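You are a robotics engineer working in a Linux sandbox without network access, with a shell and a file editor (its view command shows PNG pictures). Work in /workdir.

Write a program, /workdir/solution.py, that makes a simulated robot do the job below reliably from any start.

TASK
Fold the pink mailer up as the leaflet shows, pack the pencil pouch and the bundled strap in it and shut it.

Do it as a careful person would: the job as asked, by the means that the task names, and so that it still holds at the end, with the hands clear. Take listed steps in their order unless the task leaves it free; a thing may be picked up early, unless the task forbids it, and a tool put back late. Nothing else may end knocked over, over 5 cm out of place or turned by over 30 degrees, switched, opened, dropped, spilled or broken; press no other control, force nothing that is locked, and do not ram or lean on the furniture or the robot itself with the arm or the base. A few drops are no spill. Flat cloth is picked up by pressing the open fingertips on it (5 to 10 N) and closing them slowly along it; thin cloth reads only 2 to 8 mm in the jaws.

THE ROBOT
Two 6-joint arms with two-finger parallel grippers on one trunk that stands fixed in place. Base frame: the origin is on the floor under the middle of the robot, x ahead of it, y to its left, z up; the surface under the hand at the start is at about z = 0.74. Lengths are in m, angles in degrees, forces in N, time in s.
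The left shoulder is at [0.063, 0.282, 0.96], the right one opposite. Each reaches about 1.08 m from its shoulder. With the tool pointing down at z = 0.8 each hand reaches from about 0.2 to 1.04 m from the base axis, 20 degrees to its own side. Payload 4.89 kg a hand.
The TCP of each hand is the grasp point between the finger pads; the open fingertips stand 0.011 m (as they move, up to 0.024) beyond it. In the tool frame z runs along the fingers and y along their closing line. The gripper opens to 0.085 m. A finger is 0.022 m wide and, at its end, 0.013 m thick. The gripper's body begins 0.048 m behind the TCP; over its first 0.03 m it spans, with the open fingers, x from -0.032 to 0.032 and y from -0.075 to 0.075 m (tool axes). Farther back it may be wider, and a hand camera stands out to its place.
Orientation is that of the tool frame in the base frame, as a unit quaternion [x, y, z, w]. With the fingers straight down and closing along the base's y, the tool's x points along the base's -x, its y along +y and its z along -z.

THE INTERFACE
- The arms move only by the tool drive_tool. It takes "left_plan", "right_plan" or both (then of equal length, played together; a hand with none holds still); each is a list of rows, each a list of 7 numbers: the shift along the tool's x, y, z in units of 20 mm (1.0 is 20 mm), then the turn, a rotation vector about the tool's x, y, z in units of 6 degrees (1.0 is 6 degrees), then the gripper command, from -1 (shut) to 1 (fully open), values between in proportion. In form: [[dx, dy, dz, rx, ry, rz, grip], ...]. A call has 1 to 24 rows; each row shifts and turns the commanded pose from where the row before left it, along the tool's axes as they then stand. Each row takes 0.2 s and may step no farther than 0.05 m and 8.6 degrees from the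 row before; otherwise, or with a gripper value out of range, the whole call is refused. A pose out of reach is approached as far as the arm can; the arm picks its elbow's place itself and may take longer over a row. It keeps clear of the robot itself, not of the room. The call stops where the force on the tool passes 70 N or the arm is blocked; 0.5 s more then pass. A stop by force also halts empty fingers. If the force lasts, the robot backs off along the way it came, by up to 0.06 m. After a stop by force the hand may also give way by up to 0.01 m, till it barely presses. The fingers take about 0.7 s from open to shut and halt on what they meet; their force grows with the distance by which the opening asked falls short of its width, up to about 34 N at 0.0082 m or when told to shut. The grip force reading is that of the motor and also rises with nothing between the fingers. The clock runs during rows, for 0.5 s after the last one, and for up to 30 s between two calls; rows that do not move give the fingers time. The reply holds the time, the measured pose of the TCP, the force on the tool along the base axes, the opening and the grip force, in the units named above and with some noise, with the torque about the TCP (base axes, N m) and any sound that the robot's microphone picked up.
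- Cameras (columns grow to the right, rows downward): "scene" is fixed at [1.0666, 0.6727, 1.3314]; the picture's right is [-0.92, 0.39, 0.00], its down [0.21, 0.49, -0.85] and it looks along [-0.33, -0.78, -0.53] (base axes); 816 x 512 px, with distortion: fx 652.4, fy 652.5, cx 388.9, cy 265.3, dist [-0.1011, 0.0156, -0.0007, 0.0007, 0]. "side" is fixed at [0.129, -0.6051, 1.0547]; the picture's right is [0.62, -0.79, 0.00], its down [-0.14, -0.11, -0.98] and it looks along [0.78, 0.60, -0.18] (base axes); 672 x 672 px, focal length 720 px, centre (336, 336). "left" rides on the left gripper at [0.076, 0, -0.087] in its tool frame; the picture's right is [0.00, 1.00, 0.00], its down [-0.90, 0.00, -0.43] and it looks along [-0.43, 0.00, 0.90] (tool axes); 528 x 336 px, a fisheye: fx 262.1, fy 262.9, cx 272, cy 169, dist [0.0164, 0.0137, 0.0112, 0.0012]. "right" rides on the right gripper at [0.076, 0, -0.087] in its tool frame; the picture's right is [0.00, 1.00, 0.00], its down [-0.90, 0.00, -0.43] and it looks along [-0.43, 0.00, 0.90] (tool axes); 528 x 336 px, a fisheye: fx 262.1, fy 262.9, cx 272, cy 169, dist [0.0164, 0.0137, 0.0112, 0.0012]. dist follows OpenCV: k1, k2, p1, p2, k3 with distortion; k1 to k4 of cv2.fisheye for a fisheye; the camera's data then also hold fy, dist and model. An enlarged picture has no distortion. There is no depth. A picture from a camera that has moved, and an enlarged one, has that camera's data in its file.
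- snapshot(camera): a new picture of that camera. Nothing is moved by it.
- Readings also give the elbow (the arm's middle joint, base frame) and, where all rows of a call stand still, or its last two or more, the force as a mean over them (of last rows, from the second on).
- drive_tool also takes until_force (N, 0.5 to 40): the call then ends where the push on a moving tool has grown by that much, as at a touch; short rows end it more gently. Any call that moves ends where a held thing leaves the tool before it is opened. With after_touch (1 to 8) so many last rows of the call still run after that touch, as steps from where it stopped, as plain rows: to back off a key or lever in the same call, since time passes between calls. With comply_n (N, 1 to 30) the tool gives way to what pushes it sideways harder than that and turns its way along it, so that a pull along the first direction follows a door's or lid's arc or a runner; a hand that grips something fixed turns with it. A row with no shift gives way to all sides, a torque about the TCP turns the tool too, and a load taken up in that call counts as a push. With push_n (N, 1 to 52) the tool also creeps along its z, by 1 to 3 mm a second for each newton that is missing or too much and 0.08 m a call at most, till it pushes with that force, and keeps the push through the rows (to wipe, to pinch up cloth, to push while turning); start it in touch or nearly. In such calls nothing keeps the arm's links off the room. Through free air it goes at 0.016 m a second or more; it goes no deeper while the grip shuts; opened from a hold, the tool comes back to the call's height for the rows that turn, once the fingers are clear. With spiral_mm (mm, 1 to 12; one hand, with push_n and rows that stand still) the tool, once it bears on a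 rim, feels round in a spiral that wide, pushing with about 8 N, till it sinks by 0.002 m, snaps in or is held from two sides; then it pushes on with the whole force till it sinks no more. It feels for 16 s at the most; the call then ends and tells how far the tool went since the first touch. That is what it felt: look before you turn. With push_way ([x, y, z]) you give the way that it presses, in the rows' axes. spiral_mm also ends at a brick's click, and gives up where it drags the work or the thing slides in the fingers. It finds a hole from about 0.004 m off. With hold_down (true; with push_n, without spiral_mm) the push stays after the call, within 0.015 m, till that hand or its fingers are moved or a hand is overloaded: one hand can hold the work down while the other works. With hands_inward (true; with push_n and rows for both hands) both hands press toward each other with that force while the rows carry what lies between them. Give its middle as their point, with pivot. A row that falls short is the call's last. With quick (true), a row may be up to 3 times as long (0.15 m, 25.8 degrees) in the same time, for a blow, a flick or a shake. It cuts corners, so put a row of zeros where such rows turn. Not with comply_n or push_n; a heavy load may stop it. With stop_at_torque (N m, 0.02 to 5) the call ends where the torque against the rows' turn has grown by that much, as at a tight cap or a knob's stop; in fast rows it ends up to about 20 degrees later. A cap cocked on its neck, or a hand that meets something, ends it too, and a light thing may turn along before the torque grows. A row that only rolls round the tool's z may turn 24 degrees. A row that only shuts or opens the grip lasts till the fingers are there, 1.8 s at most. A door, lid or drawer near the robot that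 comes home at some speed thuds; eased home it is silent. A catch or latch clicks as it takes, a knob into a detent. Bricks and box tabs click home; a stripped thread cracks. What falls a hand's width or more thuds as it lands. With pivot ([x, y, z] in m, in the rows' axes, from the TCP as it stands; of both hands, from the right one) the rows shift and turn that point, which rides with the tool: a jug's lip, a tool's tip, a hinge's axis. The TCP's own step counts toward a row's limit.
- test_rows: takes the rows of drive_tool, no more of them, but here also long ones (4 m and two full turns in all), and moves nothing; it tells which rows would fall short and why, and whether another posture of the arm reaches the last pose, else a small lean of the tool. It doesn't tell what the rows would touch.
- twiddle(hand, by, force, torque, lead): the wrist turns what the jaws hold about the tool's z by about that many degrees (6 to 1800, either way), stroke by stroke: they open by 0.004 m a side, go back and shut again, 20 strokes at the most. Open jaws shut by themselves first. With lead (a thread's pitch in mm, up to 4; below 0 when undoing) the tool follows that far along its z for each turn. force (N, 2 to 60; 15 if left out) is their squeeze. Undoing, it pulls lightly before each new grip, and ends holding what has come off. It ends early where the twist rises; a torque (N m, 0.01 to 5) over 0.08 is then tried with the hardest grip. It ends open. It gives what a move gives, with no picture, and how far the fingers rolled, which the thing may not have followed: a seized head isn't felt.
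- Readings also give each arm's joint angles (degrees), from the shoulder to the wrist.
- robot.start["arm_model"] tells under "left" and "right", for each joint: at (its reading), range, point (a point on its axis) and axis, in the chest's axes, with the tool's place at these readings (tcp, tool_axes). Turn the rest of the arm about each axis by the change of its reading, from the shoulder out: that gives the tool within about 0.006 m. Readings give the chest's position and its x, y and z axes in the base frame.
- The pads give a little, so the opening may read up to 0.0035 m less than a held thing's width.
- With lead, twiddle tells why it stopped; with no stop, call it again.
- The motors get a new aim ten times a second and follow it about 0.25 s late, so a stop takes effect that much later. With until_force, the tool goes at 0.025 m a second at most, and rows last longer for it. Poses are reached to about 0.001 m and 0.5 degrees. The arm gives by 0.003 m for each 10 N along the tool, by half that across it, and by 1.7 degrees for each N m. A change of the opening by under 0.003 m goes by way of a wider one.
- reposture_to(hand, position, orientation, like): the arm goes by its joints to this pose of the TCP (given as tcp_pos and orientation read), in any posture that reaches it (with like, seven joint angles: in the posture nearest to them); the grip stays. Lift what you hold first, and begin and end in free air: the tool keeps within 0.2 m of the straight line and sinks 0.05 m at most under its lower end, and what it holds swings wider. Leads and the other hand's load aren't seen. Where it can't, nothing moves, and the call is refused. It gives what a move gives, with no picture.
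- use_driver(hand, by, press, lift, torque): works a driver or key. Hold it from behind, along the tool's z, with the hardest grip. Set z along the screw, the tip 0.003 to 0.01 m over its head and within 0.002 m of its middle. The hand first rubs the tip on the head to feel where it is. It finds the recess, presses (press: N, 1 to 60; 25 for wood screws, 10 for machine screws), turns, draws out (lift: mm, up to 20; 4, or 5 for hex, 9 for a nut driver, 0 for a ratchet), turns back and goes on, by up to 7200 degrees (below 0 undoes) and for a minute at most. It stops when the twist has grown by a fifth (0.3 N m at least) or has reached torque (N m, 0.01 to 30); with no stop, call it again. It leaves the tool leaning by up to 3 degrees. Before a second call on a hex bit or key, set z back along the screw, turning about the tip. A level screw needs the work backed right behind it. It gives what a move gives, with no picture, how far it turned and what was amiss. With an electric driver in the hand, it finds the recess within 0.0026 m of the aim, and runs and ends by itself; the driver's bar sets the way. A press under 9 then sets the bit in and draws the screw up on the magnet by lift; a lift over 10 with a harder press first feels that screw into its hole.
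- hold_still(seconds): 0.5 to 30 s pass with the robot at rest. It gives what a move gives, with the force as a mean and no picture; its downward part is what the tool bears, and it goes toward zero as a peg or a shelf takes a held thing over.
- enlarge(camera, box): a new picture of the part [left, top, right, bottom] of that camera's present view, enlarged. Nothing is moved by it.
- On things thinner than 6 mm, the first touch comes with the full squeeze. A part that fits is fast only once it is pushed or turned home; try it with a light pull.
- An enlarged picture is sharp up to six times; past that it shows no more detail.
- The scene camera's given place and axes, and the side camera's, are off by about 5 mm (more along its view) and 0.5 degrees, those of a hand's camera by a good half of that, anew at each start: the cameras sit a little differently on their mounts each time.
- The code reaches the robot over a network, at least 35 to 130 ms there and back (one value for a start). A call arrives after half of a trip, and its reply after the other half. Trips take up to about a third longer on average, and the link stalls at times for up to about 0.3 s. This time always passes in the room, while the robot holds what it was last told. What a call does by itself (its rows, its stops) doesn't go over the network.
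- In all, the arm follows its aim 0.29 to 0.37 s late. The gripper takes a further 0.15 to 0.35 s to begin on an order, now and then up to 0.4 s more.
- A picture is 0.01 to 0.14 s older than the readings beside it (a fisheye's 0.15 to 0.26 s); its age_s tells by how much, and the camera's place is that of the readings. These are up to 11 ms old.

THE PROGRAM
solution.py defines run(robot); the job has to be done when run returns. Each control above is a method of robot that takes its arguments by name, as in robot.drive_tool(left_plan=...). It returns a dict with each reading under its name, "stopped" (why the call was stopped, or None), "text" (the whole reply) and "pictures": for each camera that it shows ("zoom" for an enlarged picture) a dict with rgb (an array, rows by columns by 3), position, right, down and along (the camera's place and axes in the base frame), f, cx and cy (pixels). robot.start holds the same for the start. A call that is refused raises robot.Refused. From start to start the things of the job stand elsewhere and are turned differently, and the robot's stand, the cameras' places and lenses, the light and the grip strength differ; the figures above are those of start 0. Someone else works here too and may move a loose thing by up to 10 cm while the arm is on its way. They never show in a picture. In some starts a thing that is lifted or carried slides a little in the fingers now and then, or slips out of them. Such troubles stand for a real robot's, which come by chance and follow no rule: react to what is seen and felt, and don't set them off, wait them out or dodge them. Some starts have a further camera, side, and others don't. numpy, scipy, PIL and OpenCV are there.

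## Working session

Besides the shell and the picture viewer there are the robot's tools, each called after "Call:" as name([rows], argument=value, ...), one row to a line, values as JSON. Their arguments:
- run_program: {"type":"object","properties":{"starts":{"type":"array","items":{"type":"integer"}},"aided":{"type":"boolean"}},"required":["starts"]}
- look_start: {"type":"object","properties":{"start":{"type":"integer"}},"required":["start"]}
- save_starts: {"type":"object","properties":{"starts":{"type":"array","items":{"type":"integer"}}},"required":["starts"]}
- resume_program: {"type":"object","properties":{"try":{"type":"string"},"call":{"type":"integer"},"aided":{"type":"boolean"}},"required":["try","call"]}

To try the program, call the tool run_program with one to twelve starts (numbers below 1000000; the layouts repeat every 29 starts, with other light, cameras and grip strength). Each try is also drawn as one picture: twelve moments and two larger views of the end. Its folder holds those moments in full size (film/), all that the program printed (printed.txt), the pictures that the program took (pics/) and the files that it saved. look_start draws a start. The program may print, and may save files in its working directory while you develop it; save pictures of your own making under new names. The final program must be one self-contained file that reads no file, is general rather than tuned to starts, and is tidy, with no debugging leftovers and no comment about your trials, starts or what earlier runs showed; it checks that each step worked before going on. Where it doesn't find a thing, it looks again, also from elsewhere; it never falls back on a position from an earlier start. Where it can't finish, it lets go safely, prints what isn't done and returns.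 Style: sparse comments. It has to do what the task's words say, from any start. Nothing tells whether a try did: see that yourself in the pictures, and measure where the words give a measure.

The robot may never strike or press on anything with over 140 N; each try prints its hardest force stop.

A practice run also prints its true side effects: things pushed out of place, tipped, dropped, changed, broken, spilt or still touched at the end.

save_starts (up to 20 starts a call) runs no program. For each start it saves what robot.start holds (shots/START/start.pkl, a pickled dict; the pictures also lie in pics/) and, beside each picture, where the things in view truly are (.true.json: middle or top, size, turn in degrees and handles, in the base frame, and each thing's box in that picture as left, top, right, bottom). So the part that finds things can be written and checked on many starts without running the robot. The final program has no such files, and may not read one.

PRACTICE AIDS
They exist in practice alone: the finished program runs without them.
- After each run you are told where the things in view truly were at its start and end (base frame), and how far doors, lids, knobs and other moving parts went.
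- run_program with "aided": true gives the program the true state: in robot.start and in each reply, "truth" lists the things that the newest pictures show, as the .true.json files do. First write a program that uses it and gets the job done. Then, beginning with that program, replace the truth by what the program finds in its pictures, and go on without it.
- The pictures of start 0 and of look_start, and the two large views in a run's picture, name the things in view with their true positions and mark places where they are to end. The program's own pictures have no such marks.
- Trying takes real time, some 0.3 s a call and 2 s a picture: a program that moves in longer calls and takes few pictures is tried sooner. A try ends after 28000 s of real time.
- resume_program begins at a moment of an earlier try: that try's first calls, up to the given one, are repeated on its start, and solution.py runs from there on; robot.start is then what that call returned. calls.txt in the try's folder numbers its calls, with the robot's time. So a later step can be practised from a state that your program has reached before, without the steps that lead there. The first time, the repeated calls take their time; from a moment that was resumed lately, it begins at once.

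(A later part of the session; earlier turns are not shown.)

Call:
run_program(starts=[1008,1020,1016,1001,1025,1037,1049,1031], aided=true)

```text
start 1008: the program ran to its end; ended at 830 s after 408 calls; force stops 0; side effects: none; picture: runs/090_start1008/film.png
truly, at the start (base frame, m): pink mailer middle [0.719, -0.144, 0.741], turned -76.0 degrees; pencil pouch middle [0.722, 0.123, 0.749], turned -10.0 degrees; pink mailer inside top [0.723, -0.143, 0.743], turned -76.0 degrees; bundled strap middle [0.91, -0.325, 0.748], turned -155.0 degrees; pink mailer right front ear middle [0.667, -0.272, 0.741], turned to -0.0 degrees (shut 90.0, open 0.0); pivot pin middle [0.665, -0.47, 0.763], turned -90.0 degrees; pink mailer front wall middle [0.639, -0.165, 0.741], turned to 0.0 degrees (shut 90.0, open 0.0); pink mailer right outer wall middle [0.749, -0.261, 0.741], turned to -0.0 degrees (shut 90.0, open 0.0); pink mailer right wall top middle [0.757, -0.293, 0.741], turned to 0.0 degrees (shut 90.0, open 0.0); return spring middle [0.735, -0.47, 0.755], turned -90.0 degrees; pink mailer right inner wall middle [0.765, -0.324, 0.741], turned to 0.0 degrees (shut 90.0, open 0.0); ball grip middle [0.665, -0.555, 0.758], turned -90.0 degrees; pink mailer left inner wall middle [0.673, 0.036, 0.741], turned to 0.0 degrees (shut 90.0, open 0.0); pink mailer left wall top middle [0.681, 0.004, 0.741], turned to 0.0 degrees (shut 90.0, open 0.0); pink mailer left front ear middle [0.612, -0.057, 0.741], turned to -0.0 degrees (shut 90.0, open 0.0); press ram middle [0.815, -0.47, 0.791], turned -90.0 degrees
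truly, at the end (base frame, m): pink mailer middle [0.608, -0.139, 0.741], turned -89.0 degrees; pencil pouch middle [0.6, -0.135, 0.752], turned -90.0 degrees; pink mailer inside top [0.612, -0.138, 0.743], turned -89.0 degrees; bundled strap middle [0.601, -0.139, 0.769], turned -90.0 degrees; pink mailer left wall top middle [0.607, -0.051, 0.8], turned to 90.7 degrees (shut 90.0, open 0.0); pink mailer right wall top middle [0.61, -0.226, 0.8], turned to 92.1 degrees (shut 90.0, open 0.0); pivot pin middle [0.665, -0.47, 0.763], turned -90.0 degrees; pink mailer left outer wall middle [0.607, -0.047, 0.771], turned to 89.5 degrees (shut 90.0, open 0.0); pink mailer left front ear middle [0.574, -0.052, 0.771], turned to 89.4 degrees (shut 90.0, open 0.0); pink mailer right front ear middle [0.578, -0.227, 0.771], turned to 89.4 degrees (shut 90.0, open 0.0); pink mailer right outer wall middle [0.61, -0.23, 0.771], turned to 89.5 degrees (shut 90.0, open 0.0); pink mailer left inner wall middle [0.607, -0.055, 0.771], turned to 88.6 degrees (shut 90.0, open 0.0); pink mailer left lid wing middle [0.607, -0.06, 0.777], turned to 93.8 degrees (shut 90.0, open 0.0); pink mailer right lid wing middle [0.611, -0.218, 0.777], turned to 90.0 degrees (shut 90.0, open 0.0); pink mailer right inner wall middle [0.61, -0.222, 0.771], turned to 87.2 degrees (shut 90.0, open 0.0); pink mailer left back ear middle [0.636, -0.05, 0.769], turned to 89.5 degrees (shut 90.0, open 0.0)
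truly, parts that move: pink mailer right front ear turns from 90 (shut) to 0 (open) degrees: -0 at the start, -1 to 156.9 on the way, 89.4 at the end; pink mailer front wall turns from 90 (shut) to 0 (open) degrees: 0 at the start, 0 to 95.1 on the way, 85.8 at the end; pink mailer right outer wall turns from 90 (shut) to 0 (open) degrees: -0 at the start, -0.1 to 90.4 on the way, 89.5 at the end; pink mailer right wall top turns from 90 (shut) to 0 (open) degrees: 0 at the start, 0 to 95.8 on the way, 92.1 at the end; pink mailer right inner wall turns from 90 (shut) to 0 (open) degrees: 0 at the start, 0 to 109.3 on the way, 87.2 at the end; pink mailer left inner wall turns from 90 (shut) to 0 (open) degrees: 0 at the start, 0 to 103.1 on the way, 88.6 at the end; pink mailer left wall top turns from 90 (shut) to 0 (open) degrees: 0 at the start, 0 to 94.2 on the way, 90.7 at the end; pink mailer left front ear turns from 90 (shut) to 0 (open) degrees: -0 at the start, -1 to 156.2 on the way, 89.4 at the end
fault give -8.0
Trying again, as a flap catches on a wall.
TROUBLE #314 a flap catches on a wall ['shut:1454', 'tuck_in:1439', 'steer:1432'] box 1.4 -7.6 y-4.9 t0 | f=86 l=27 t=127 lfe=90 lbe=90 lw=89 lo=90 lt=92 li=87 rw=80 rt=96 ri=85
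done box 0.6 0.7 y-0.2 t0 | lfe=89 lbe=90 lw=94 lo=90 lt=91 li=89 rfe=89 rw=90 ro=90 rt=92 ri=87 wing z [0.777, 0.777]

start 1020: the program ran to its end; ended at 942 s after 458 calls; force stops 0; side effects: none; picture: runs/090_start1020/film.png
truly, at the start (base frame, m): pink mailer middle [0.75, -0.11, 0.741], turned -87.0 degrees; pencil pouch middle [0.907, 0.161, 0.749], turned 5.0 degrees; pink mailer inside top [0.754, -0.109, 0.743], turned -87.0 degrees; bundled strap middle [0.868, -0.297, 0.748], turned 141.0 degrees; pink mailer left inner wall middle [0.739, 0.076, 0.741], turned to 0.0 degrees (shut 90.0, open 0.0); pink mailer left wall top middle [0.741, 0.044, 0.741], turned to 0.0 degrees (shut 90.0, open 0.0); pink mailer left front ear middle [0.661, -0.004, 0.741], turned to -0.0 degrees (shut 90.0, open 0.0); pink mailer left outer wall middle [0.743, 0.011, 0.741], turned to -0.0 degrees (shut 90.0, open 0.0); pink mailer right front ear middle [0.674, -0.225, 0.741], turned to -0.0 degrees (shut 90.0, open 0.0); pivot pin middle [0.715, -0.42, 0.763], turned -90.0 degrees; pink mailer left back ear middle [0.825, 0.006, 0.741], turned to 0.0 degrees (shut 90.0, open 0.0); pink mailer right inner wall middle [0.761, -0.295, 0.741], turned to 0.0 degrees (shut 90.0, open 0.0); ball grip middle [0.715, -0.505, 0.758], turned -90.0 degrees; pink mailer right wall top middle [0.759, -0.263, 0.741], turned to 0.0 degrees (shut 90.0, open 0.0); pink mailer front wall middle [0.667, -0.115, 0.741], turned to 0.0 degrees (shut 90.0, open 0.0); pink mailer right outer wall middle [0.757, -0.23, 0.741], turned to -0.0 degrees (shut 90.0, open 0.0)
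truly, at the end (base frame, m): pink mailer middle [0.658, -0.046, 0.741], turned -92.0 degrees; pencil pouch middle [0.652, -0.044, 0.752], turned -93.0 degrees; pink mailer inside top [0.662, -0.046, 0.743], turned -92.0 degrees; bundled strap middle [0.652, -0.045, 0.769], turned -93.0 degrees; pink mailer left wall top middle [0.66, 0.041, 0.801], turned to 90.0 degrees (shut 90.0, open 0.0); pink mailer right wall top middle [0.655, -0.134, 0.801], turned to 88.1 degrees (shut 90.0, open 0.0); pink mailer left outer wall middle [0.661, 0.045, 0.771], turned to 89.5 degrees (shut 90.0, open 0.0); pink mailer left front ear middle [0.628, 0.042, 0.771], turned to 89.4 degrees (shut 90.0, open 0.0); pink mailer right outer wall middle [0.655, -0.137, 0.771], turned to 89.5 degrees (shut 90.0, open 0.0); pink mailer right front ear middle [0.623, -0.133, 0.771], turned to 89.4 degrees (shut 90.0, open 0.0); pink mailer left inner wall middle [0.66, 0.038, 0.772], turned to 89.3 degrees (shut 90.0, open 0.0); pink mailer right inner wall middle [0.656, -0.13, 0.772], turned to 91.2 degrees (shut 90.0, open 0.0); pink mailer left lid wing middle [0.661, 0.031, 0.777], turned to 94.8 degrees (shut 90.0, open 0.0); pink mailer right lid wing middle [0.656, -0.124, 0.777], turned to 94.4 degrees (shut 90.0, open 0.0); pink mailer left back ear middle [0.69, 0.041, 0.769], turned to 89.5 degrees (shut 90.0, open 0.0); pink mailer right back ear middle [0.685, -0.135, 0.769], turned to 89.5 degrees (shut 90.0, open 0.0)
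truly, parts that move: pink mailer left inner wall turns from 90 (shut) to 0 (open) degrees: 0 at the start, 0 to 104.6 on the way, 89.3 at the end; pink mailer left wall top turns from 90 (shut) to 0 (open) degrees: 0 at the start, 0 to 96.1 on the way, 90 at the end; pink mailer left front ear turns from 90 (shut) to 0 (open) degrees: -0 at the start, -1.3 to 150.7 on the way, 89.4 at the end; pink mailer left outer wall turns from 90 (shut) to 0 (open) degrees: -0 at the start, -0.1 to 90.4 on the way, 89.5 at the end; pink mailer right front ear turns from 90 (shut) to 0 (open) degrees: -0 at the start, -1.3 to 151.1 on the way, 89.4 at the end; pink mailer left back ear turns from 90 (shut) to 0 (open) degrees: 0 at the start, -27.1 to 148.9 on the way, 89.5 at the end; pink mailer right inner wall turns from 90 (shut) to 0 (open) degrees: 0 at the start, 0 to 106.3 on the way, 91.2 at the end; pink mailer right wall top turns from 90 (shut) to 0 (open) degrees: 0 at the start, 0 to 93.8 on the way, 88.1 at the end
fault give -16.0
Trying again, as a flap catches on a wall.
TROUBLE #305 a flap catches on a wall ['shut:1454', 'tuck_in:1439', 'steer:1432'] box -0.9 -10.6 y6.2 t0 | f=87 l=27 t=130 lw=75 lt=96 li=84 rfe=90 rbe=90 rw=90 ro=90 rt=91 ri=88
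Trying again, as the right wing panel is folded by only 57 degrees.
TROUBLE #370 the right wing panel is folded by only 57 degrees ['shut:1452', 'mend_wings:1414', 'hold_and_fold_wing:1388', 'require:1637'] box 0.6 -1.2 y0.1 t0 | lfe=89 lbe=89 lw=90 lo=90 lt=92 li=87 rfe=89 rbe=89 rw=95 ro=90 rt=90 ri=90
done box -0.3 -4.8 y-0.1 t0 | lfe=89 lbe=90 lw=95 lo=90 lt=90 li=89 rfe=89 rbe=90 rw=94 ro=90 rt=88 ri=91 wing z [0.777, 0.777]

start 1016: the program ran to its end; ended at 1227 s after 581 calls; force stops 0; side effects: none; picture: runs/090_start1016/film.png
truly, at the start (base frame, m): pink mailer middle [0.562, -0.038, 0.741], turned -44.0 degrees; pencil pouch middle [0.57, 0.246, 0.749], turned 22.0 degrees; pink mailer inside top [0.565, -0.035, 0.743], turned -44.0 degrees; bundled strap middle [0.868, -0.076, 0.748], turned -49.0 degrees; pink mailer left lid wing middle [0.604, 0.152, 0.741], turned to 0.0 degrees (shut 90.0, open 0.0); pink mailer left back ear middle [0.539, 0.098, 0.741], turned to 0.0 degrees (shut 90.0, open 0.0); pink mailer right front ear middle [0.586, -0.174, 0.741], turned to -0.0 degrees (shut 90.0, open 0.0); pink mailer lid middle [0.677, 0.081, 0.741], turned to -0.0 degrees (shut 90.0, open 0.0); pink mailer tuck flap middle [0.731, 0.138, 0.741], turned to -0.0 degrees (shut 90.0, open 0.0); pink mailer left inner wall middle [0.429, 0.091, 0.741], turned to 0.0 degrees (shut 90.0, open 0.0); pink mailer left wall top middle [0.452, 0.068, 0.741], turned to 0.0 degrees (shut 90.0, open 0.0); pink mailer front wall middle [0.505, -0.098, 0.741], turned to 0.0 degrees (shut 90.0, open 0.0); pink mailer left outer wall middle [0.475, 0.046, 0.741], turned to -0.0 degrees (shut 90.0, open 0.0); pink mailer right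 wall top middle [0.673, -0.144, 0.741], turned to 0.0 degrees (shut 90.0, open 0.0); pink mailer back wall middle [0.62, 0.022, 0.741], turned to -0.0 degrees (shut 90.0, open 0.0); pink mailer right outer wall middle [0.649, -0.121, 0.741], turned to -0.0 degrees (shut 90.0, open 0.0)
truly, at the end (base frame, m): pink mailer middle [0.518, -0.015, 0.741], turned -76.0 degrees; pencil pouch middle [0.517, 0.015, 0.781], turned -77.0 degrees; pink mailer inside top [0.522, -0.014, 0.743], turned -76.0 degrees; bundled strap middle [0.519, -0.044, 0.773], turned -77.0 degrees; pink mailer left wall top middle [0.497, 0.071, 0.8], turned to 91.2 degrees (shut 90.0, open 0.0); pink mailer left front ear middle [0.466, 0.063, 0.771], turned to 89.4 degrees (shut 90.0, open 0.0); pink mailer left inner wall middle [0.498, 0.067, 0.771], turned to 88.1 degrees (shut 90.0, open 0.0); pink mailer left outer wall middle [0.496, 0.074, 0.771], turned to 89.5 degrees (shut 90.0, open 0.0); pink mailer left back ear middle [0.53, 0.078, 0.772], turned to 89.4 degrees (shut 90.0, open 0.0); pink mailer left lid wing middle [0.545, 0.069, 0.855], turned to 102.6 degrees (shut 90.0, open 0.0); pink mailer front wall middle [0.463, -0.028, 0.771], turned to 85.7 degrees (shut 90.0, open 0.0); pink mailer back wall middle [0.573, -0.001, 0.771], turned to 84.1 degrees (shut 90.0, open 0.0); pink mailer lid middle [0.583, 0.001, 0.852], turned to -1.3 degrees (shut 90.0, open 0.0); pink mailer tuck flap middle [0.567, -0.003, 0.917], turned to 68.1 degrees (shut 90.0, open 0.0); pink mailer right wall top middle [0.539, -0.1, 0.801], turned to 85.8 degrees (shut 90.0, open 0.0); pink mailer right front ear middle [0.507, -0.108, 0.771], turned to 89.4 degrees (shut 90.0, open 0.0)
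truly, parts that move: pink mailer left lid wing turns from 90 (shut) to 0 (open) degrees: 0 at the start, 0 to 172 on the way, 102.6 at the end; pink mailer left back ear turns from 90 (shut) to 0 (open) degrees: 0 at the start, -30.5 to 153.7 on the way, 89.4 at the end; pink mailer right front ear turns from 90 (shut) to 0 (open) degrees: -0 at the start, -1.2 to 153.5 on the way, 89.4 at the end; pink mailer lid turns from 90 (shut) to 0 (open) degrees: -0 at the start, -10.6 to 20.2 on the way, -1.3 at the end; pink mailer tuck flap turns from 90 (shut) to 0 (open) degrees: -0 at the start, -0 to 118.4 on the way, 68.1 at the end; pink mailer left inner wall turns from 90 (shut) to 0 (open) degrees: 0 at the start, 0 to 108.6 on the way, 88.1 at the end; pink mailer left wall top turns from 90 (shut) to 0 (open) degrees: 0 at the start, 0 to 93.6 on the way, 91.2 at the end; pink mailer front wall turns from 90 (shut) to 0 (open) degrees: 0 at the start, 0 to 96.4 on the way, 85.7 at the end
fault give -14.0
Trying again, as a flap catches on a wall.
TROUBLE #311 a flap catches on a wall ['shut:1454', 'tuck_in:1438', 'steer:1432'] box -1.8 -0.7 y1.1 t0 | f=86 b=91 l=20 t=118 lw=97 lt=92 rfe=90 rbe=90 rw=82 ro=90 rt=91 ri=88
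Trying again, as the left hand has met something.
TROUBLE #356 the left hand has met something ['shut:1452', 'mend_wings:1414', 'hold_and_fold_wing:1374', 'approach:705'] box -1.7 -0.7 y0.2 t0 | f=86 b=84 l=4 t=68 lfe=89 lbe=89 lw=96 lo=90 lt=92 li=88 rw=82 rt=90
Trying again, as the left hand has met something.
TROUBLE #400 the left hand has met something ['shut:1452', 'mend_wings:1414', 'hold_and_fold_wing:1374', 'approach:705'] box -1.7 1.5 y0.1 t0 | f=86 b=84 t=68 lfe=89 lbe=89 lw=98 lo=90 lt=91 li=88 rfe=89 rt=89
Trying again, as the left hand has met something.
TROUBLE #444 the left hand has met something ['shut:1452', 'mend_wings:1414', 'hold_and_fold_wing:1374', 'approach:705'] box -1.0 0.0 y0.7 t0 | f=86 b=84 t=68 lfe=89 lbe=89 lw=100 lo=90 lt=91 li=88 rfe=89 rt=88
Trying again, as the left hand has met something.
TROUBLE #493 the left hand has met something ['shut:1452', 'mend_wings:1414', 'hold_and_fold_wing:1374', 'approach:705'] box -2.0 -0.0 y0.5 t0 | f=86 b=84 t=68 lfe=89 lbe=89 lw=101 lo=90 lt=91 li=88 rfe=89 rt=87
Trying again, as the left hand has met something.
TROUBLE #537 the left hand has met something ['shut:1452', 'mend_wings:1414', 'hold_and_fold_wing:1374', 'approach:705'] box -2.1 1.0 y0.4 t0 | f=86 b=84 t=68 lfe=89 lbe=89 lw=102 lo=90 lt=91 li=88 rfe=89 rt=86
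FAILED Trouble('the left hand has met something')

start 1001: the program ran to its end; ended at 835 s after 401 calls; force stops 0; side effects: none; picture: runs/090_start1001/film.png
truly, at the start (base frame, m): pink mailer middle [0.742, 0.117, 0.741], turned -106.0 degrees; pencil pouch middle [0.942, 0.23, 0.749], turned 6.0 degrees; pink mailer inside top [0.745, 0.116, 0.743], turned -106.0 degrees; bundled strap middle [0.922, -0.205, 0.748], turned 170.0 degrees; pink mailer right inner wall middle [0.692, -0.062, 0.741], turned to 0.0 degrees (shut 90.0, open 0.0); pink mailer right wall top middle [0.7, -0.031, 0.741], turned to 0.0 degrees (shut 90.0, open 0.0); pink mailer right front ear middle [0.633, 0.032, 0.741], turned to -0.0 degrees (shut 90.0, open 0.0); pink mailer right outer wall middle [0.709, 0.001, 0.741], turned to -0.0 degrees (shut 90.0, open 0.0); pink mailer left front ear middle [0.692, 0.246, 0.741], turned to -0.0 degrees (shut 90.0, open 0.0); pink mailer left wall top middle [0.783, 0.265, 0.741], turned to 0.0 degrees (shut 90.0, open 0.0); pivot pin middle [0.715, -0.32, 0.763], turned -90.0 degrees; pink mailer left outer wall middle [0.774, 0.233, 0.741], turned to -0.0 degrees (shut 90.0, open 0.0); pink mailer left inner wall middle [0.792, 0.296, 0.741], turned to 0.0 degrees (shut 90.0, open 0.0); pink mailer front wall middle [0.661, 0.139, 0.741], turned to 0.0 degrees (shut 90.0, open 0.0); pink mailer right back ear middle [0.791, -0.012, 0.741], turned to 0.0 degrees (shut 90.0, open 0.0); return spring middle [0.785, -0.32, 0.755], turned -90.0 degrees
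truly, at the end (base frame, m): pink mailer middle [0.649, 0.016, 0.741], turned -87.0 degrees; pencil pouch middle [0.643, 0.015, 0.752], turned -87.0 degrees; pink mailer inside top [0.653, 0.017, 0.743], turned -87.0 degrees; bundled strap middle [0.644, 0.018, 0.769], turned -87.0 degrees; pink mailer left wall top middle [0.644, 0.104, 0.8], turned to 92.0 degrees (shut 90.0, open 0.0); pink mailer right wall top middle [0.654, -0.071, 0.8], turned to 91.3 degrees (shut 90.0, open 0.0); pivot pin middle [0.715, -0.32, 0.763], turned -90.0 degrees; pink mailer left outer wall middle [0.644, 0.107, 0.771], turned to 89.5 degrees (shut 90.0, open 0.0); pink mailer right outer wall middle [0.654, -0.075, 0.771], turned to 89.5 degrees (shut 90.0, open 0.0); pink mailer left front ear middle [0.611, 0.102, 0.772], turned to 89.4 degrees (shut 90.0, open 0.0); pink mailer right front ear middle [0.621, -0.073, 0.772], turned to 89.4 degrees (shut 90.0, open 0.0); pink mailer left lid wing middle [0.645, 0.096, 0.777], turned to 89.0 degrees (shut 90.0, open 0.0); pink mailer right lid wing middle [0.654, -0.063, 0.777], turned to 89.6 degrees (shut 90.0, open 0.0); pink mailer left inner wall middle [0.644, 0.1, 0.771], turned to 87.3 degrees (shut 90.0, open 0.0); pink mailer right inner wall middle [0.653, -0.067, 0.771], turned to 88.0 degrees (shut 90.0, open 0.0); pink mailer left back ear middle [0.674, 0.105, 0.769], turned to 89.5 degrees (shut 90.0, open 0.0)
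truly, parts that move: pink mailer right inner wall turns from 90 (shut) to 0 (open) degrees: 0 at the start, 0 to 108.7 on the way, 88 at the end; pink mailer right wall top turns from 90 (shut) to 0 (open) degrees: 0 at the start, 0 to 93.8 on the way, 91.3 at the end; pink mailer right front ear turns from 90 (shut) to 0 (open) degrees: -0 at the start, -1.2 to 149 on the way, 89.4 at the end; pink mailer right outer wall turns from 90 (shut) to 0 (open) degrees: -0 at the start, -0 to 90.5 on the way, 89.5 at the end; pink mailer left front ear turns from 90 (shut) to 0 (open) degrees: -0 at the start, -1.2 to 150.4 on the way, 89.4 at the end; pink mailer left wall top turns from 90 (shut) to 0 (open) degrees: 0 at the start, 0 to 93.8 on the way, 92 at the end; pink mailer left outer wall turns from 90 (shut) to 0 (open) degrees: -0 at the start, -0.1 to 90.4 on the way, 89.5 at the end; pink mailer left inner wall turns from 90 (shut) to 0 (open) degrees: 0 at the start, 0 to 108.9 on the way, 87.3 at the end
Trying again, as the right hand does not hold what it should.
TROUBLE #247 the right hand does not hold what it should ['<lambda>:833', 'pack:1302', 'pick:1280', 'feel:733'] box -0.6 -0.9 y0.1 t0 | lfe=89 lo=90 lt=93 rfe=89 rbe=89 ro=90 rt=92 ri=87
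fault give -22.0
fault shove
Trying again, as the lid panel is folded by only 1 degrees.
TROUBLE #357 the lid panel is folded by only 1 degrees ['shut:1462', 'require:1637', 'require:810'] box 0.8 -0.6 y-0.3 t0 | f=84 t=54 lw=84 lt=92 rfe=89 rbe=90 rw=90 ro=90 rt=91 ri=88
done box 0.6 -3.3 y-0.0 t0 | lfe=89 lbe=90 lw=89 lo=90 lt=92 li=87 rfe=89 rw=90 ro=90 rt=91 ri=88 wing z [0.777, 0.777]

start 1025: the program ran to its end; ended at 885 s after 422 calls; force stops 0; side effects: none; picture: runs/090_start1025/film.png
truly, at the start (base frame, m): pink mailer middle [0.638, -0.105, 0.741], turned -21.0 degrees; pencil pouch middle [0.589, 0.25, 0.749], turned 11.0 degrees; pink mailer inside top [0.639, -0.101, 0.743], turned -21.0 degrees; bundled strap middle [0.905, -0.102, 0.748], turned 78.0 degrees; pink mailer front wall middle [0.608, -0.183, 0.741], turned to 0.0 degrees (shut 90.0, open 0.0); pink mailer left front ear middle [0.505, -0.142, 0.741], turned to -0.0 degrees (shut 90.0, open 0.0); pink mailer right front ear middle [0.712, -0.222, 0.741], turned to -0.0 degrees (shut 90.0, open 0.0); pink mailer left lid wing middle [0.603, 0.086, 0.741], turned to 0.0 degrees (shut 90.0, open 0.0); pink mailer left outer wall middle [0.525, -0.062, 0.741], turned to -0.0 degrees (shut 90.0, open 0.0); leaflet middle [0.837, 0.279, 0.873], turned -42.0 degrees; pink mailer right outer wall middle [0.75, -0.148, 0.741], turned to -0.0 degrees (shut 90.0, open 0.0); pink mailer left wall top middle [0.495, -0.05, 0.741], turned to 0.0 degrees (shut 90.0, open 0.0); pink mailer tuck flap middle [0.726, 0.122, 0.741], turned to -0.0 degrees (shut 90.0, open 0.0); pink mailer right wall top middle [0.781, -0.16, 0.741], turned to 0.0 degrees (shut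 90.0, open 0.0); pink mailer left inner wall middle [0.465, -0.038, 0.741], turned to 0.0 degrees (shut 90.0, open 0.0); pink mailer left back ear middle [0.564, 0.012, 0.741], turned to 0.0 degrees (shut 90.0, open 0.0)
truly, at the end (base frame, m): pink mailer middle [0.548, -0.055, 0.741], turned -73.0 degrees; pencil pouch middle [0.54, -0.056, 0.752], turned -73.0 degrees; pink mailer inside top [0.552, -0.053, 0.743], turned -73.0 degrees; bundled strap middle [0.541, -0.056, 0.769], turned 107.0 degrees; pink mailer left wall top middle [0.522, 0.029, 0.801], turned to 90.2 degrees (shut 90.0, open 0.0); pink mailer right wall top middle [0.574, -0.138, 0.8], turned to 91.1 degrees (shut 90.0, open 0.0); pink mailer left front ear middle [0.491, 0.02, 0.771], turned to 89.4 degrees (shut 90.0, open 0.0); pink mailer left outer wall middle [0.521, 0.033, 0.771], turned to 89.5 degrees (shut 90.0, open 0.0); pink mailer right outer wall middle [0.575, -0.142, 0.771], turned to 89.5 degrees (shut 90.0, open 0.0); pink mailer right front ear middle [0.543, -0.148, 0.771], turned to 89.4 degrees (shut 90.0, open 0.0); pink mailer left inner wall middle [0.523, 0.026, 0.771], turned to 89.1 degrees (shut 90.0, open 0.0); pink mailer left lid wing middle [0.526, 0.02, 0.777], turned to 94.6 degrees (shut 90.0, open 0.0); pink mailer right lid wing middle [0.572, -0.131, 0.777], turned to 89.0 degrees (shut 90.0, open 0.0); pink mailer right inner wall middle [0.573, -0.135, 0.771], turned to 88.2 degrees (shut 90.0, open 0.0); pink mailer left back ear middle [0.551, 0.038, 0.769], turned to 89.5 degrees (shut 90.0, open 0.0); pink mailer right back ear middle [0.602, -0.13, 0.769], turned to 89.5 degrees (shut 90.0, open 0.0)
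truly, parts that move: pink mailer front wall turns from 90 (shut) to 0 (open) degrees: 0 at the start, 0 to 97.4 on the way, 85.4 at the end; pink mailer left front ear turns from 90 (shut) to 0 (open) degrees: -0 at the start, -1.2 to 159.8 on the way, 89.4 at the end; pink mailer right front ear turns from 90 (shut) to 0 (open) degrees: -0 at the start, -1.2 to 155.3 on the way, 89.4 at the end; pink mailer left lid wing turns from 90 (shut) to 0 (open) degrees: 0 at the start, 0 to 172 on the way, 94.6 at the end; pink mailer left outer wall turns from 90 (shut) to 0 (open) degrees: -0 at the start, -0 to 90.6 on the way, 89.5 at the end; pink mailer right outer wall turns from 90 (shut) to 0 (open) degrees: -0 at the start, -0.2 to 90.4 on the way, 89.5 at the end; pink mailer left wall top turns from 90 (shut) to 0 (open) degrees: 0 at the start, 0 to 94 on the way, 90.2 at the end; pink mailer tuck flap turns from 90 (shut) to 0 (open) degrees: -0 at the start, -0 to 134.1 on the way, 88.3 at the end
fault give -12.0
fault shove
Trying again, as a flap catches on a wall.
TROUBLE #321 a flap catches on a wall ['shut:1454', 'tuck_in:1439', 'steer:1432'] box 3.0 -13.6 y-9.4 t0 | f=86 b=88 l=30 t=134 lfe=89 lbe=89 lw=90 lo=90 lt=92 li=87 rw=77 rt=96
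done box 1.6 -0.2 y0.2 t0 | lfe=89 lbe=90 lw=95 lo=90 lt=90 li=89 rfe=89 rbe=90 rw=89 ro=90 rt=91 ri=88 wing z [0.777, 0.777]

start 1037: the program ran to its end; ended at 830 s after 392 calls; force stops 0; side effects: none; picture: runs/090_start1037/film.png
truly, at the start (base frame, m): pink mailer middle [0.719, -0.144, 0.741], turned -76.0 degrees; pencil pouch middle [0.722, 0.123, 0.749], turned -10.0 degrees; pink mailer inside top [0.723, -0.143, 0.743], turned -76.0 degrees; bundled strap middle [0.91, -0.325, 0.748], turned -155.0 degrees; press ram middle [0.815, -0.47, 0.791], turned -90.0 degrees; pink mailer left inner wall middle [0.673, 0.035, 0.741], turned to 0.0 degrees (shut 90.0, open 0.0); pivot pin middle [0.665, -0.47, 0.763], turned -90.0 degrees; return spring middle [0.735, -0.47, 0.755], turned -90.0 degrees; pink mailer right inner wall middle [0.765, -0.324, 0.741], turned to 0.0 degrees (shut 90.0, open 0.0); pink mailer left wall top middle [0.681, 0.004, 0.741], turned to 0.0 degrees (shut 90.0, open 0.0); pink mailer right wall top middle [0.757, -0.293, 0.741], turned to 0.0 degrees (shut 90.0, open 0.0); pink mailer right front ear middle [0.667, -0.272, 0.741], turned to -0.0 degrees (shut 90.0, open 0.0); pink mailer left front ear middle [0.612, -0.057, 0.741], turned to -0.0 degrees (shut 90.0, open 0.0); pink mailer right outer wall middle [0.749, -0.261, 0.741], turned to -0.0 degrees (shut 90.0, open 0.0); pink mailer left outer wall middle [0.689, -0.028, 0.741], turned to -0.0 degrees (shut 90.0, open 0.0); ball grip middle [0.665, -0.555, 0.758], turned -90.0 degrees
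truly, at the end (base frame, m): pink mailer middle [0.61, -0.149, 0.741], turned -91.0 degrees; pencil pouch middle [0.602, -0.144, 0.752], turned -90.0 degrees; pink mailer inside top [0.614, -0.149, 0.743], turned -91.0 degrees; bundled strap middle [0.604, -0.149, 0.769], turned -90.0 degrees; pink mailer right wall top middle [0.609, -0.236, 0.8], turned to 91.2 degrees (shut 90.0, open 0.0); pink mailer left wall top middle [0.611, -0.061, 0.8], turned to 91.1 degrees (shut 90.0, open 0.0); pivot pin middle [0.665, -0.47, 0.763], turned -90.0 degrees; pink mailer right outer wall middle [0.609, -0.24, 0.771], turned to 89.5 degrees (shut 90.0, open 0.0); pink mailer right front ear middle [0.577, -0.236, 0.771], turned to 89.4 degrees (shut 90.0, open 0.0); pink mailer left front ear middle [0.579, -0.061, 0.771], turned to 89.4 degrees (shut 90.0, open 0.0); pink mailer left outer wall middle [0.611, -0.058, 0.771], turned to 89.5 degrees (shut 90.0, open 0.0); pink mailer right lid wing middle [0.61, -0.229, 0.777], turned to 89.0 degrees (shut 90.0, open 0.0); pink mailer right inner wall middle [0.609, -0.233, 0.771], turned to 88.1 degrees (shut 90.0, open 0.0); pink mailer left lid wing middle [0.612, -0.069, 0.777], turned to 90.3 degrees (shut 90.0, open 0.0); pink mailer left inner wall middle [0.611, -0.065, 0.771], turned to 88.2 degrees (shut 90.0, open 0.0); pink mailer right back ear middle [0.639, -0.237, 0.769], turned to 89.5 degrees (shut 90.0, open 0.0)
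truly, parts that move: pink mailer left inner wall turns from 90 (shut) to 0 (open) degrees: 0 at the start, 0 to 102.1 on the way, 88.2 at the end; pink mailer right inner wall turns from 90 (shut) to 0 (open) degrees: 0 at the start, 0 to 109.3 on the way, 88.1 at the end; pink mailer left wall top turns from 90 (shut) to 0 (open) degrees: 0 at the start, 0 to 94.3 on the way, 91.1 at the end; pink mailer right wall top turns from 90 (shut) to 0 (open) degrees: 0 at the start, 0 to 93.5 on the way, 91.2 at the end; pink mailer right front ear turns from 90 (shut) to 0 (open) degrees: -0 at the start, -1.2 to 154 on the way, 89.4 at the end; pink mailer left front ear turns from 90 (shut) to 0 (open) degrees: -0 at the start, -1.2 to 156.3 on the way, 89.4 at the end; pink mailer right outer wall turns from 90 (shut) to 0 (open) degrees: -0 at the start, -0.1 to 90.4 on the way, 89.5 at the end; pink mailer left outer wall turns from 90 (shut) to 0 (open) degrees: -0 at the start, -0 to 90.5 on the way, 89.5 at the end
Trying again, as the right hand does not hold what it should.
TROUBLE #265 the right hand does not hold what it should ['<lambda>:833', 'pack:1302', 'pick:1280', 'feel:733'] box -0.3 1.7 y-0.4 t0 | lfe=89 lo=90 lt=93 rfe=89 rbe=89 ro=90 rt=92 ri=87
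done box -0.6 -2.7 y-0.4 t0 | lfe=89 lw=90 lo=90 lt=91 li=88 rfe=89 rbe=90 rw=89 ro=90 rt=91 ri=88 wing z [0.777, 0.777]

start 1049: the program ran to its end; ended at 851 s after 407 calls; force stops 0; side effects: none; picture: runs/090_start1049/film.png
truly, at the start (base frame, m): pink mailer middle [0.75, -0.11, 0.741], turned -87.0 degrees; pencil pouch middle [0.907, 0.161, 0.749], turned 5.0 degrees; pink mailer inside top [0.754, -0.109, 0.743], turned -87.0 degrees; bundled strap middle [0.868, -0.297, 0.748], turned 141.0 degrees; pivot pin middle [0.715, -0.42, 0.763], turned -90.0 degrees; ball grip middle [0.715, -0.505, 0.758], turned -90.0 degrees; return spring middle [0.785, -0.42, 0.755], turned -90.0 degrees; pink mailer right front ear middle [0.674, -0.225, 0.741], turned to -0.0 degrees (shut 90.0, open 0.0); pink mailer right inner wall middle [0.761, -0.295, 0.741], turned to 0.0 degrees (shut 90.0, open 0.0); upper die middle [0.785, -0.505, 0.752], turned -90.0 degrees; pink mailer right wall top middle [0.759, -0.263, 0.741], turned to 0.0 degrees (shut 90.0, open 0.0); press ram middle [0.865, -0.42, 0.791], turned -90.0 degrees; pink mailer right outer wall middle [0.757, -0.23, 0.741], turned to -0.0 degrees (shut 90.0, open 0.0); lower die middle [0.865, -0.478, 0.762], turned -90.0 degrees; die block middle [0.865, -0.476, 0.751], turned -90.0 degrees; depth stop middle [0.865, -0.532, 0.771], turned -90.0 degrees
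truly, at the end (base frame, m): pink mailer middle [0.67, -0.033, 0.741], turned -87.0 degrees; pencil pouch middle [0.663, -0.034, 0.752], turned -87.0 degrees; pink mailer inside top [0.674, -0.033, 0.743], turned -87.0 degrees; bundled strap middle [0.662, -0.034, 0.769], turned -87.0 degrees; pink mailer left wall top middle [0.665, 0.054, 0.8], turned to 93.1 degrees (shut 90.0, open 0.0); pink mailer right wall top middle [0.675, -0.121, 0.8], turned to 91.2 degrees (shut 90.0, open 0.0); pink mailer left outer wall middle [0.665, 0.058, 0.771], turned to 89.5 degrees (shut 90.0, open 0.0); pink mailer left front ear middle [0.633, 0.053, 0.771], turned to 89.4 degrees (shut 90.0, open 0.0); pink mailer right outer wall middle [0.675, -0.124, 0.771], turned to 89.5 degrees (shut 90.0, open 0.0); pink mailer right front ear middle [0.643, -0.122, 0.771], turned to 89.4 degrees (shut 90.0, open 0.0); pink mailer right lid wing middle [0.676, -0.112, 0.777], turned to 89.8 degrees (shut 90.0, open 0.0); pink mailer left lid wing middle [0.667, 0.046, 0.777], turned to 90.7 degrees (shut 90.0, open 0.0); pink mailer left inner wall middle [0.665, 0.051, 0.771], turned to 86.2 degrees (shut 90.0, open 0.0); pink mailer right inner wall middle [0.675, -0.117, 0.771], turned to 88.1 degrees (shut 90.0, open 0.0); pink mailer right back ear middle [0.705, -0.119, 0.77], turned to 89.5 degrees (shut 90.0, open 0.0); pink mailer left back ear middle [0.695, 0.056, 0.77], turned to 89.5 degrees (shut 90.0, open 0.0)
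truly, parts that move: pink mailer right front ear turns from 90 (shut) to 0 (open) degrees: -0 at the start, -1.2 to 155.6 on the way, 89.4 at the end; pink mailer right inner wall turns from 90 (shut) to 0 (open) degrees: 0 at the start, 0 to 105.9 on the way, 88.1 at the end; pink mailer right wall top turns from 90 (shut) to 0 (open) degrees: 0 at the start, 0 to 93.9 on the way, 91.2 at the end; pink mailer right outer wall turns from 90 (shut) to 0 (open) degrees: -0 at the start, -0.1 to 90.4 on the way, 89.5 at the end; pink mailer right back ear turns from 90 (shut) to 0 (open) degrees: 0 at the start, -27.3 to 146.6 on the way, 89.5 at the end; pink mailer front wall turns from 90 (shut) to 0 (open) degrees: 0 at the start, 0 to 97.2 on the way, 86.1 at the end; pink mailer left inner wall turns from 90 (shut) to 0 (open) degrees: 0 at the start, 0 to 100.7 on the way, 86.2 at the end; pink mailer back wall turns from 90 (shut) to 0 (open) degrees: -0 at the start, -0 to 149.8 on the way, 90 at the end
Trying again, as the back panel is folded by only 1 degrees.
TROUBLE #68 the back panel is folded by only 1 degrees ['raise_back:1005', 'require:1637', 'require:810'] box 0.3 -3.0 y0.1 t0 | f=68
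Trying again, as the left hand does not hold what it should.
TROUBLE #254 the left hand does not hold what it should ['<lambda>:832', 'pack:1302', 'pick:1278', 'pinch:729'] box 0.4 -1.2 y-0.2 t0 | lbe=89 rfe=89 rbe=89 ro=90 rt=93 ri=87
done box -0.2 -0.5 y-0.1 t0 | lfe=89 lbe=90 lw=91 lo=90 lt=93 li=86 rfe=89 rbe=90 rw=90 ro=90 rt=91 ri=88 wing z [0.777, 0.777]

start 1031: the program ran to its end; ended at 713 s after 336 calls; force stops 0; side effects: none; picture: runs/090_start1031/film.png
truly, at the start (base frame, m): pink mailer middle [0.673, -0.091, 0.741], turned -14.0 degrees; pencil pouch middle [0.601, 0.253, 0.749], turned -33.0 degrees; pink mailer inside top [0.674, -0.087, 0.743], turned -14.0 degrees; bundled strap middle [0.945, -0.077, 0.748], turned -135.0 degrees; pink mailer left lid wing middle [0.615, 0.094, 0.741], turned to 0.0 degrees (shut 90.0, open 0.0); pink mailer left back ear middle [0.585, 0.015, 0.741], turned to 0.0 degrees (shut 90.0, open 0.0); pink mailer tuck flap middle [0.732, 0.145, 0.741], turned to -0.0 degrees (shut 90.0, open 0.0); pink mailer lid middle [0.713, 0.069, 0.741], turned to -0.0 degrees (shut 90.0, open 0.0); pink mailer front wall middle [0.653, -0.172, 0.741], turned to 0.0 degrees (shut 90.0, open 0.0); pink mailer left inner wall middle [0.493, -0.046, 0.741], turned to 0.0 degrees (shut 90.0, open 0.0); pink mailer left wall top middle [0.524, -0.054, 0.741], turned to 0.0 degrees (shut 90.0, open 0.0); pink mailer left outer wall middle [0.556, -0.062, 0.741], turned to -0.0 degrees (shut 90.0, open 0.0); pink mailer right front ear middle [0.761, -0.198, 0.741], turned to -0.0 degrees (shut 90.0, open 0.0); pink mailer back wall middle [0.693, -0.01, 0.741], turned to -0.0 degrees (shut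 90.0, open 0.0); pink mailer left front ear middle [0.545, -0.144, 0.741], turned to -0.0 degrees (shut 90.0, open 0.0); pivot pin middle [0.838, -0.322, 0.763], turned -45.0 degrees
truly, at the end (base frame, m): pink mailer middle [0.53, -0.024, 0.741], turned -72.0 degrees; pencil pouch middle [0.522, -0.021, 0.752], turned -71.0 degrees; pink mailer inside top [0.534, -0.023, 0.743], turned -72.0 degrees; bundled strap middle [0.524, -0.027, 0.769], turned -72.0 degrees; pink mailer left wall top middle [0.504, 0.06, 0.8], turned to 91.7 degrees (shut 90.0, open 0.0); pink mailer right wall top middle [0.556, -0.108, 0.8], turned to 90.8 degrees (shut 90.0, open 0.0); pink mailer left outer wall middle [0.503, 0.063, 0.771], turned to 89.5 degrees (shut 90.0, open 0.0); pink mailer left front ear middle [0.473, 0.05, 0.771], turned to 89.4 degrees (shut 90.0, open 0.0); pink mailer right outer wall middle [0.557, -0.111, 0.771], turned to 89.5 degrees (shut 90.0, open 0.0); pink mailer right front ear middle [0.526, -0.117, 0.771], turned to 89.4 degrees (shut 90.0, open 0.0); pink mailer left lid wing middle [0.507, 0.052, 0.777], turned to 89.4 degrees (shut 90.0, open 0.0); pink mailer left inner wall middle [0.505, 0.056, 0.771], turned to 87.6 degrees (shut 90.0, open 0.0); pink mailer right lid wing middle [0.555, -0.1, 0.777], turned to 89.4 degrees (shut 90.0, open 0.0); pink mailer right inner wall middle [0.555, -0.104, 0.771], turned to 88.5 degrees (shut 90.0, open 0.0); pink mailer left back ear middle [0.532, 0.069, 0.769], turned to 89.5 degrees (shut 90.0, open 0.0); pink mailer right back ear middle [0.585, -0.099, 0.769], turned to 89.5 degrees (shut 90.0, open 0.0)
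truly, parts that move: pink mailer left lid wing turns from 90 (shut) to 0 (open) degrees: 0 at the start, -0.6 to 172 on the way, 89.4 at the end; pink mailer left back ear turns from 90 (shut) to 0 (open) degrees: 0 at the start, -30.5 to 149.8 on the way, 89.5 at the end; pink mailer tuck flap turns from 90 (shut) to 0 (open) degrees: -0 at the start, -0 to 115.6 on the way, 88.3 at the end; pink mailer lid turns from 90 (shut) to 0 (open) degrees: -0 at the start, -5.5 to 94.8 on the way, 91.2 at the end; pink mailer front wall turns from 90 (shut) to 0 (open) degrees: 0 at the start, 0 to 95.8 on the way, 86.1 at the end; pink mailer left inner wall turns from 90 (shut) to 0 (open) degrees: 0 at the start, 0 to 109.4 on the way, 87.6 at the end; pink mailer left wall top turns from 90 (shut) to 0 (open) degrees: 0 at the start, 0 to 93.7 on the way, 91.7 at the end; pink mailer left outer wall turns from 90 (shut) to 0 (open) degrees: -0 at the start, -0 to 90.5 on the way, 89.5 at the end
done box -0.7 -0.5 y-0.5 t0 | lfe=89 lbe=90 lw=89 lo=90 lt=92 li=88 rfe=89 rbe=90 rw=89 ro=90 rt=91 ri=88 wing z [0.777, 0.777]
```

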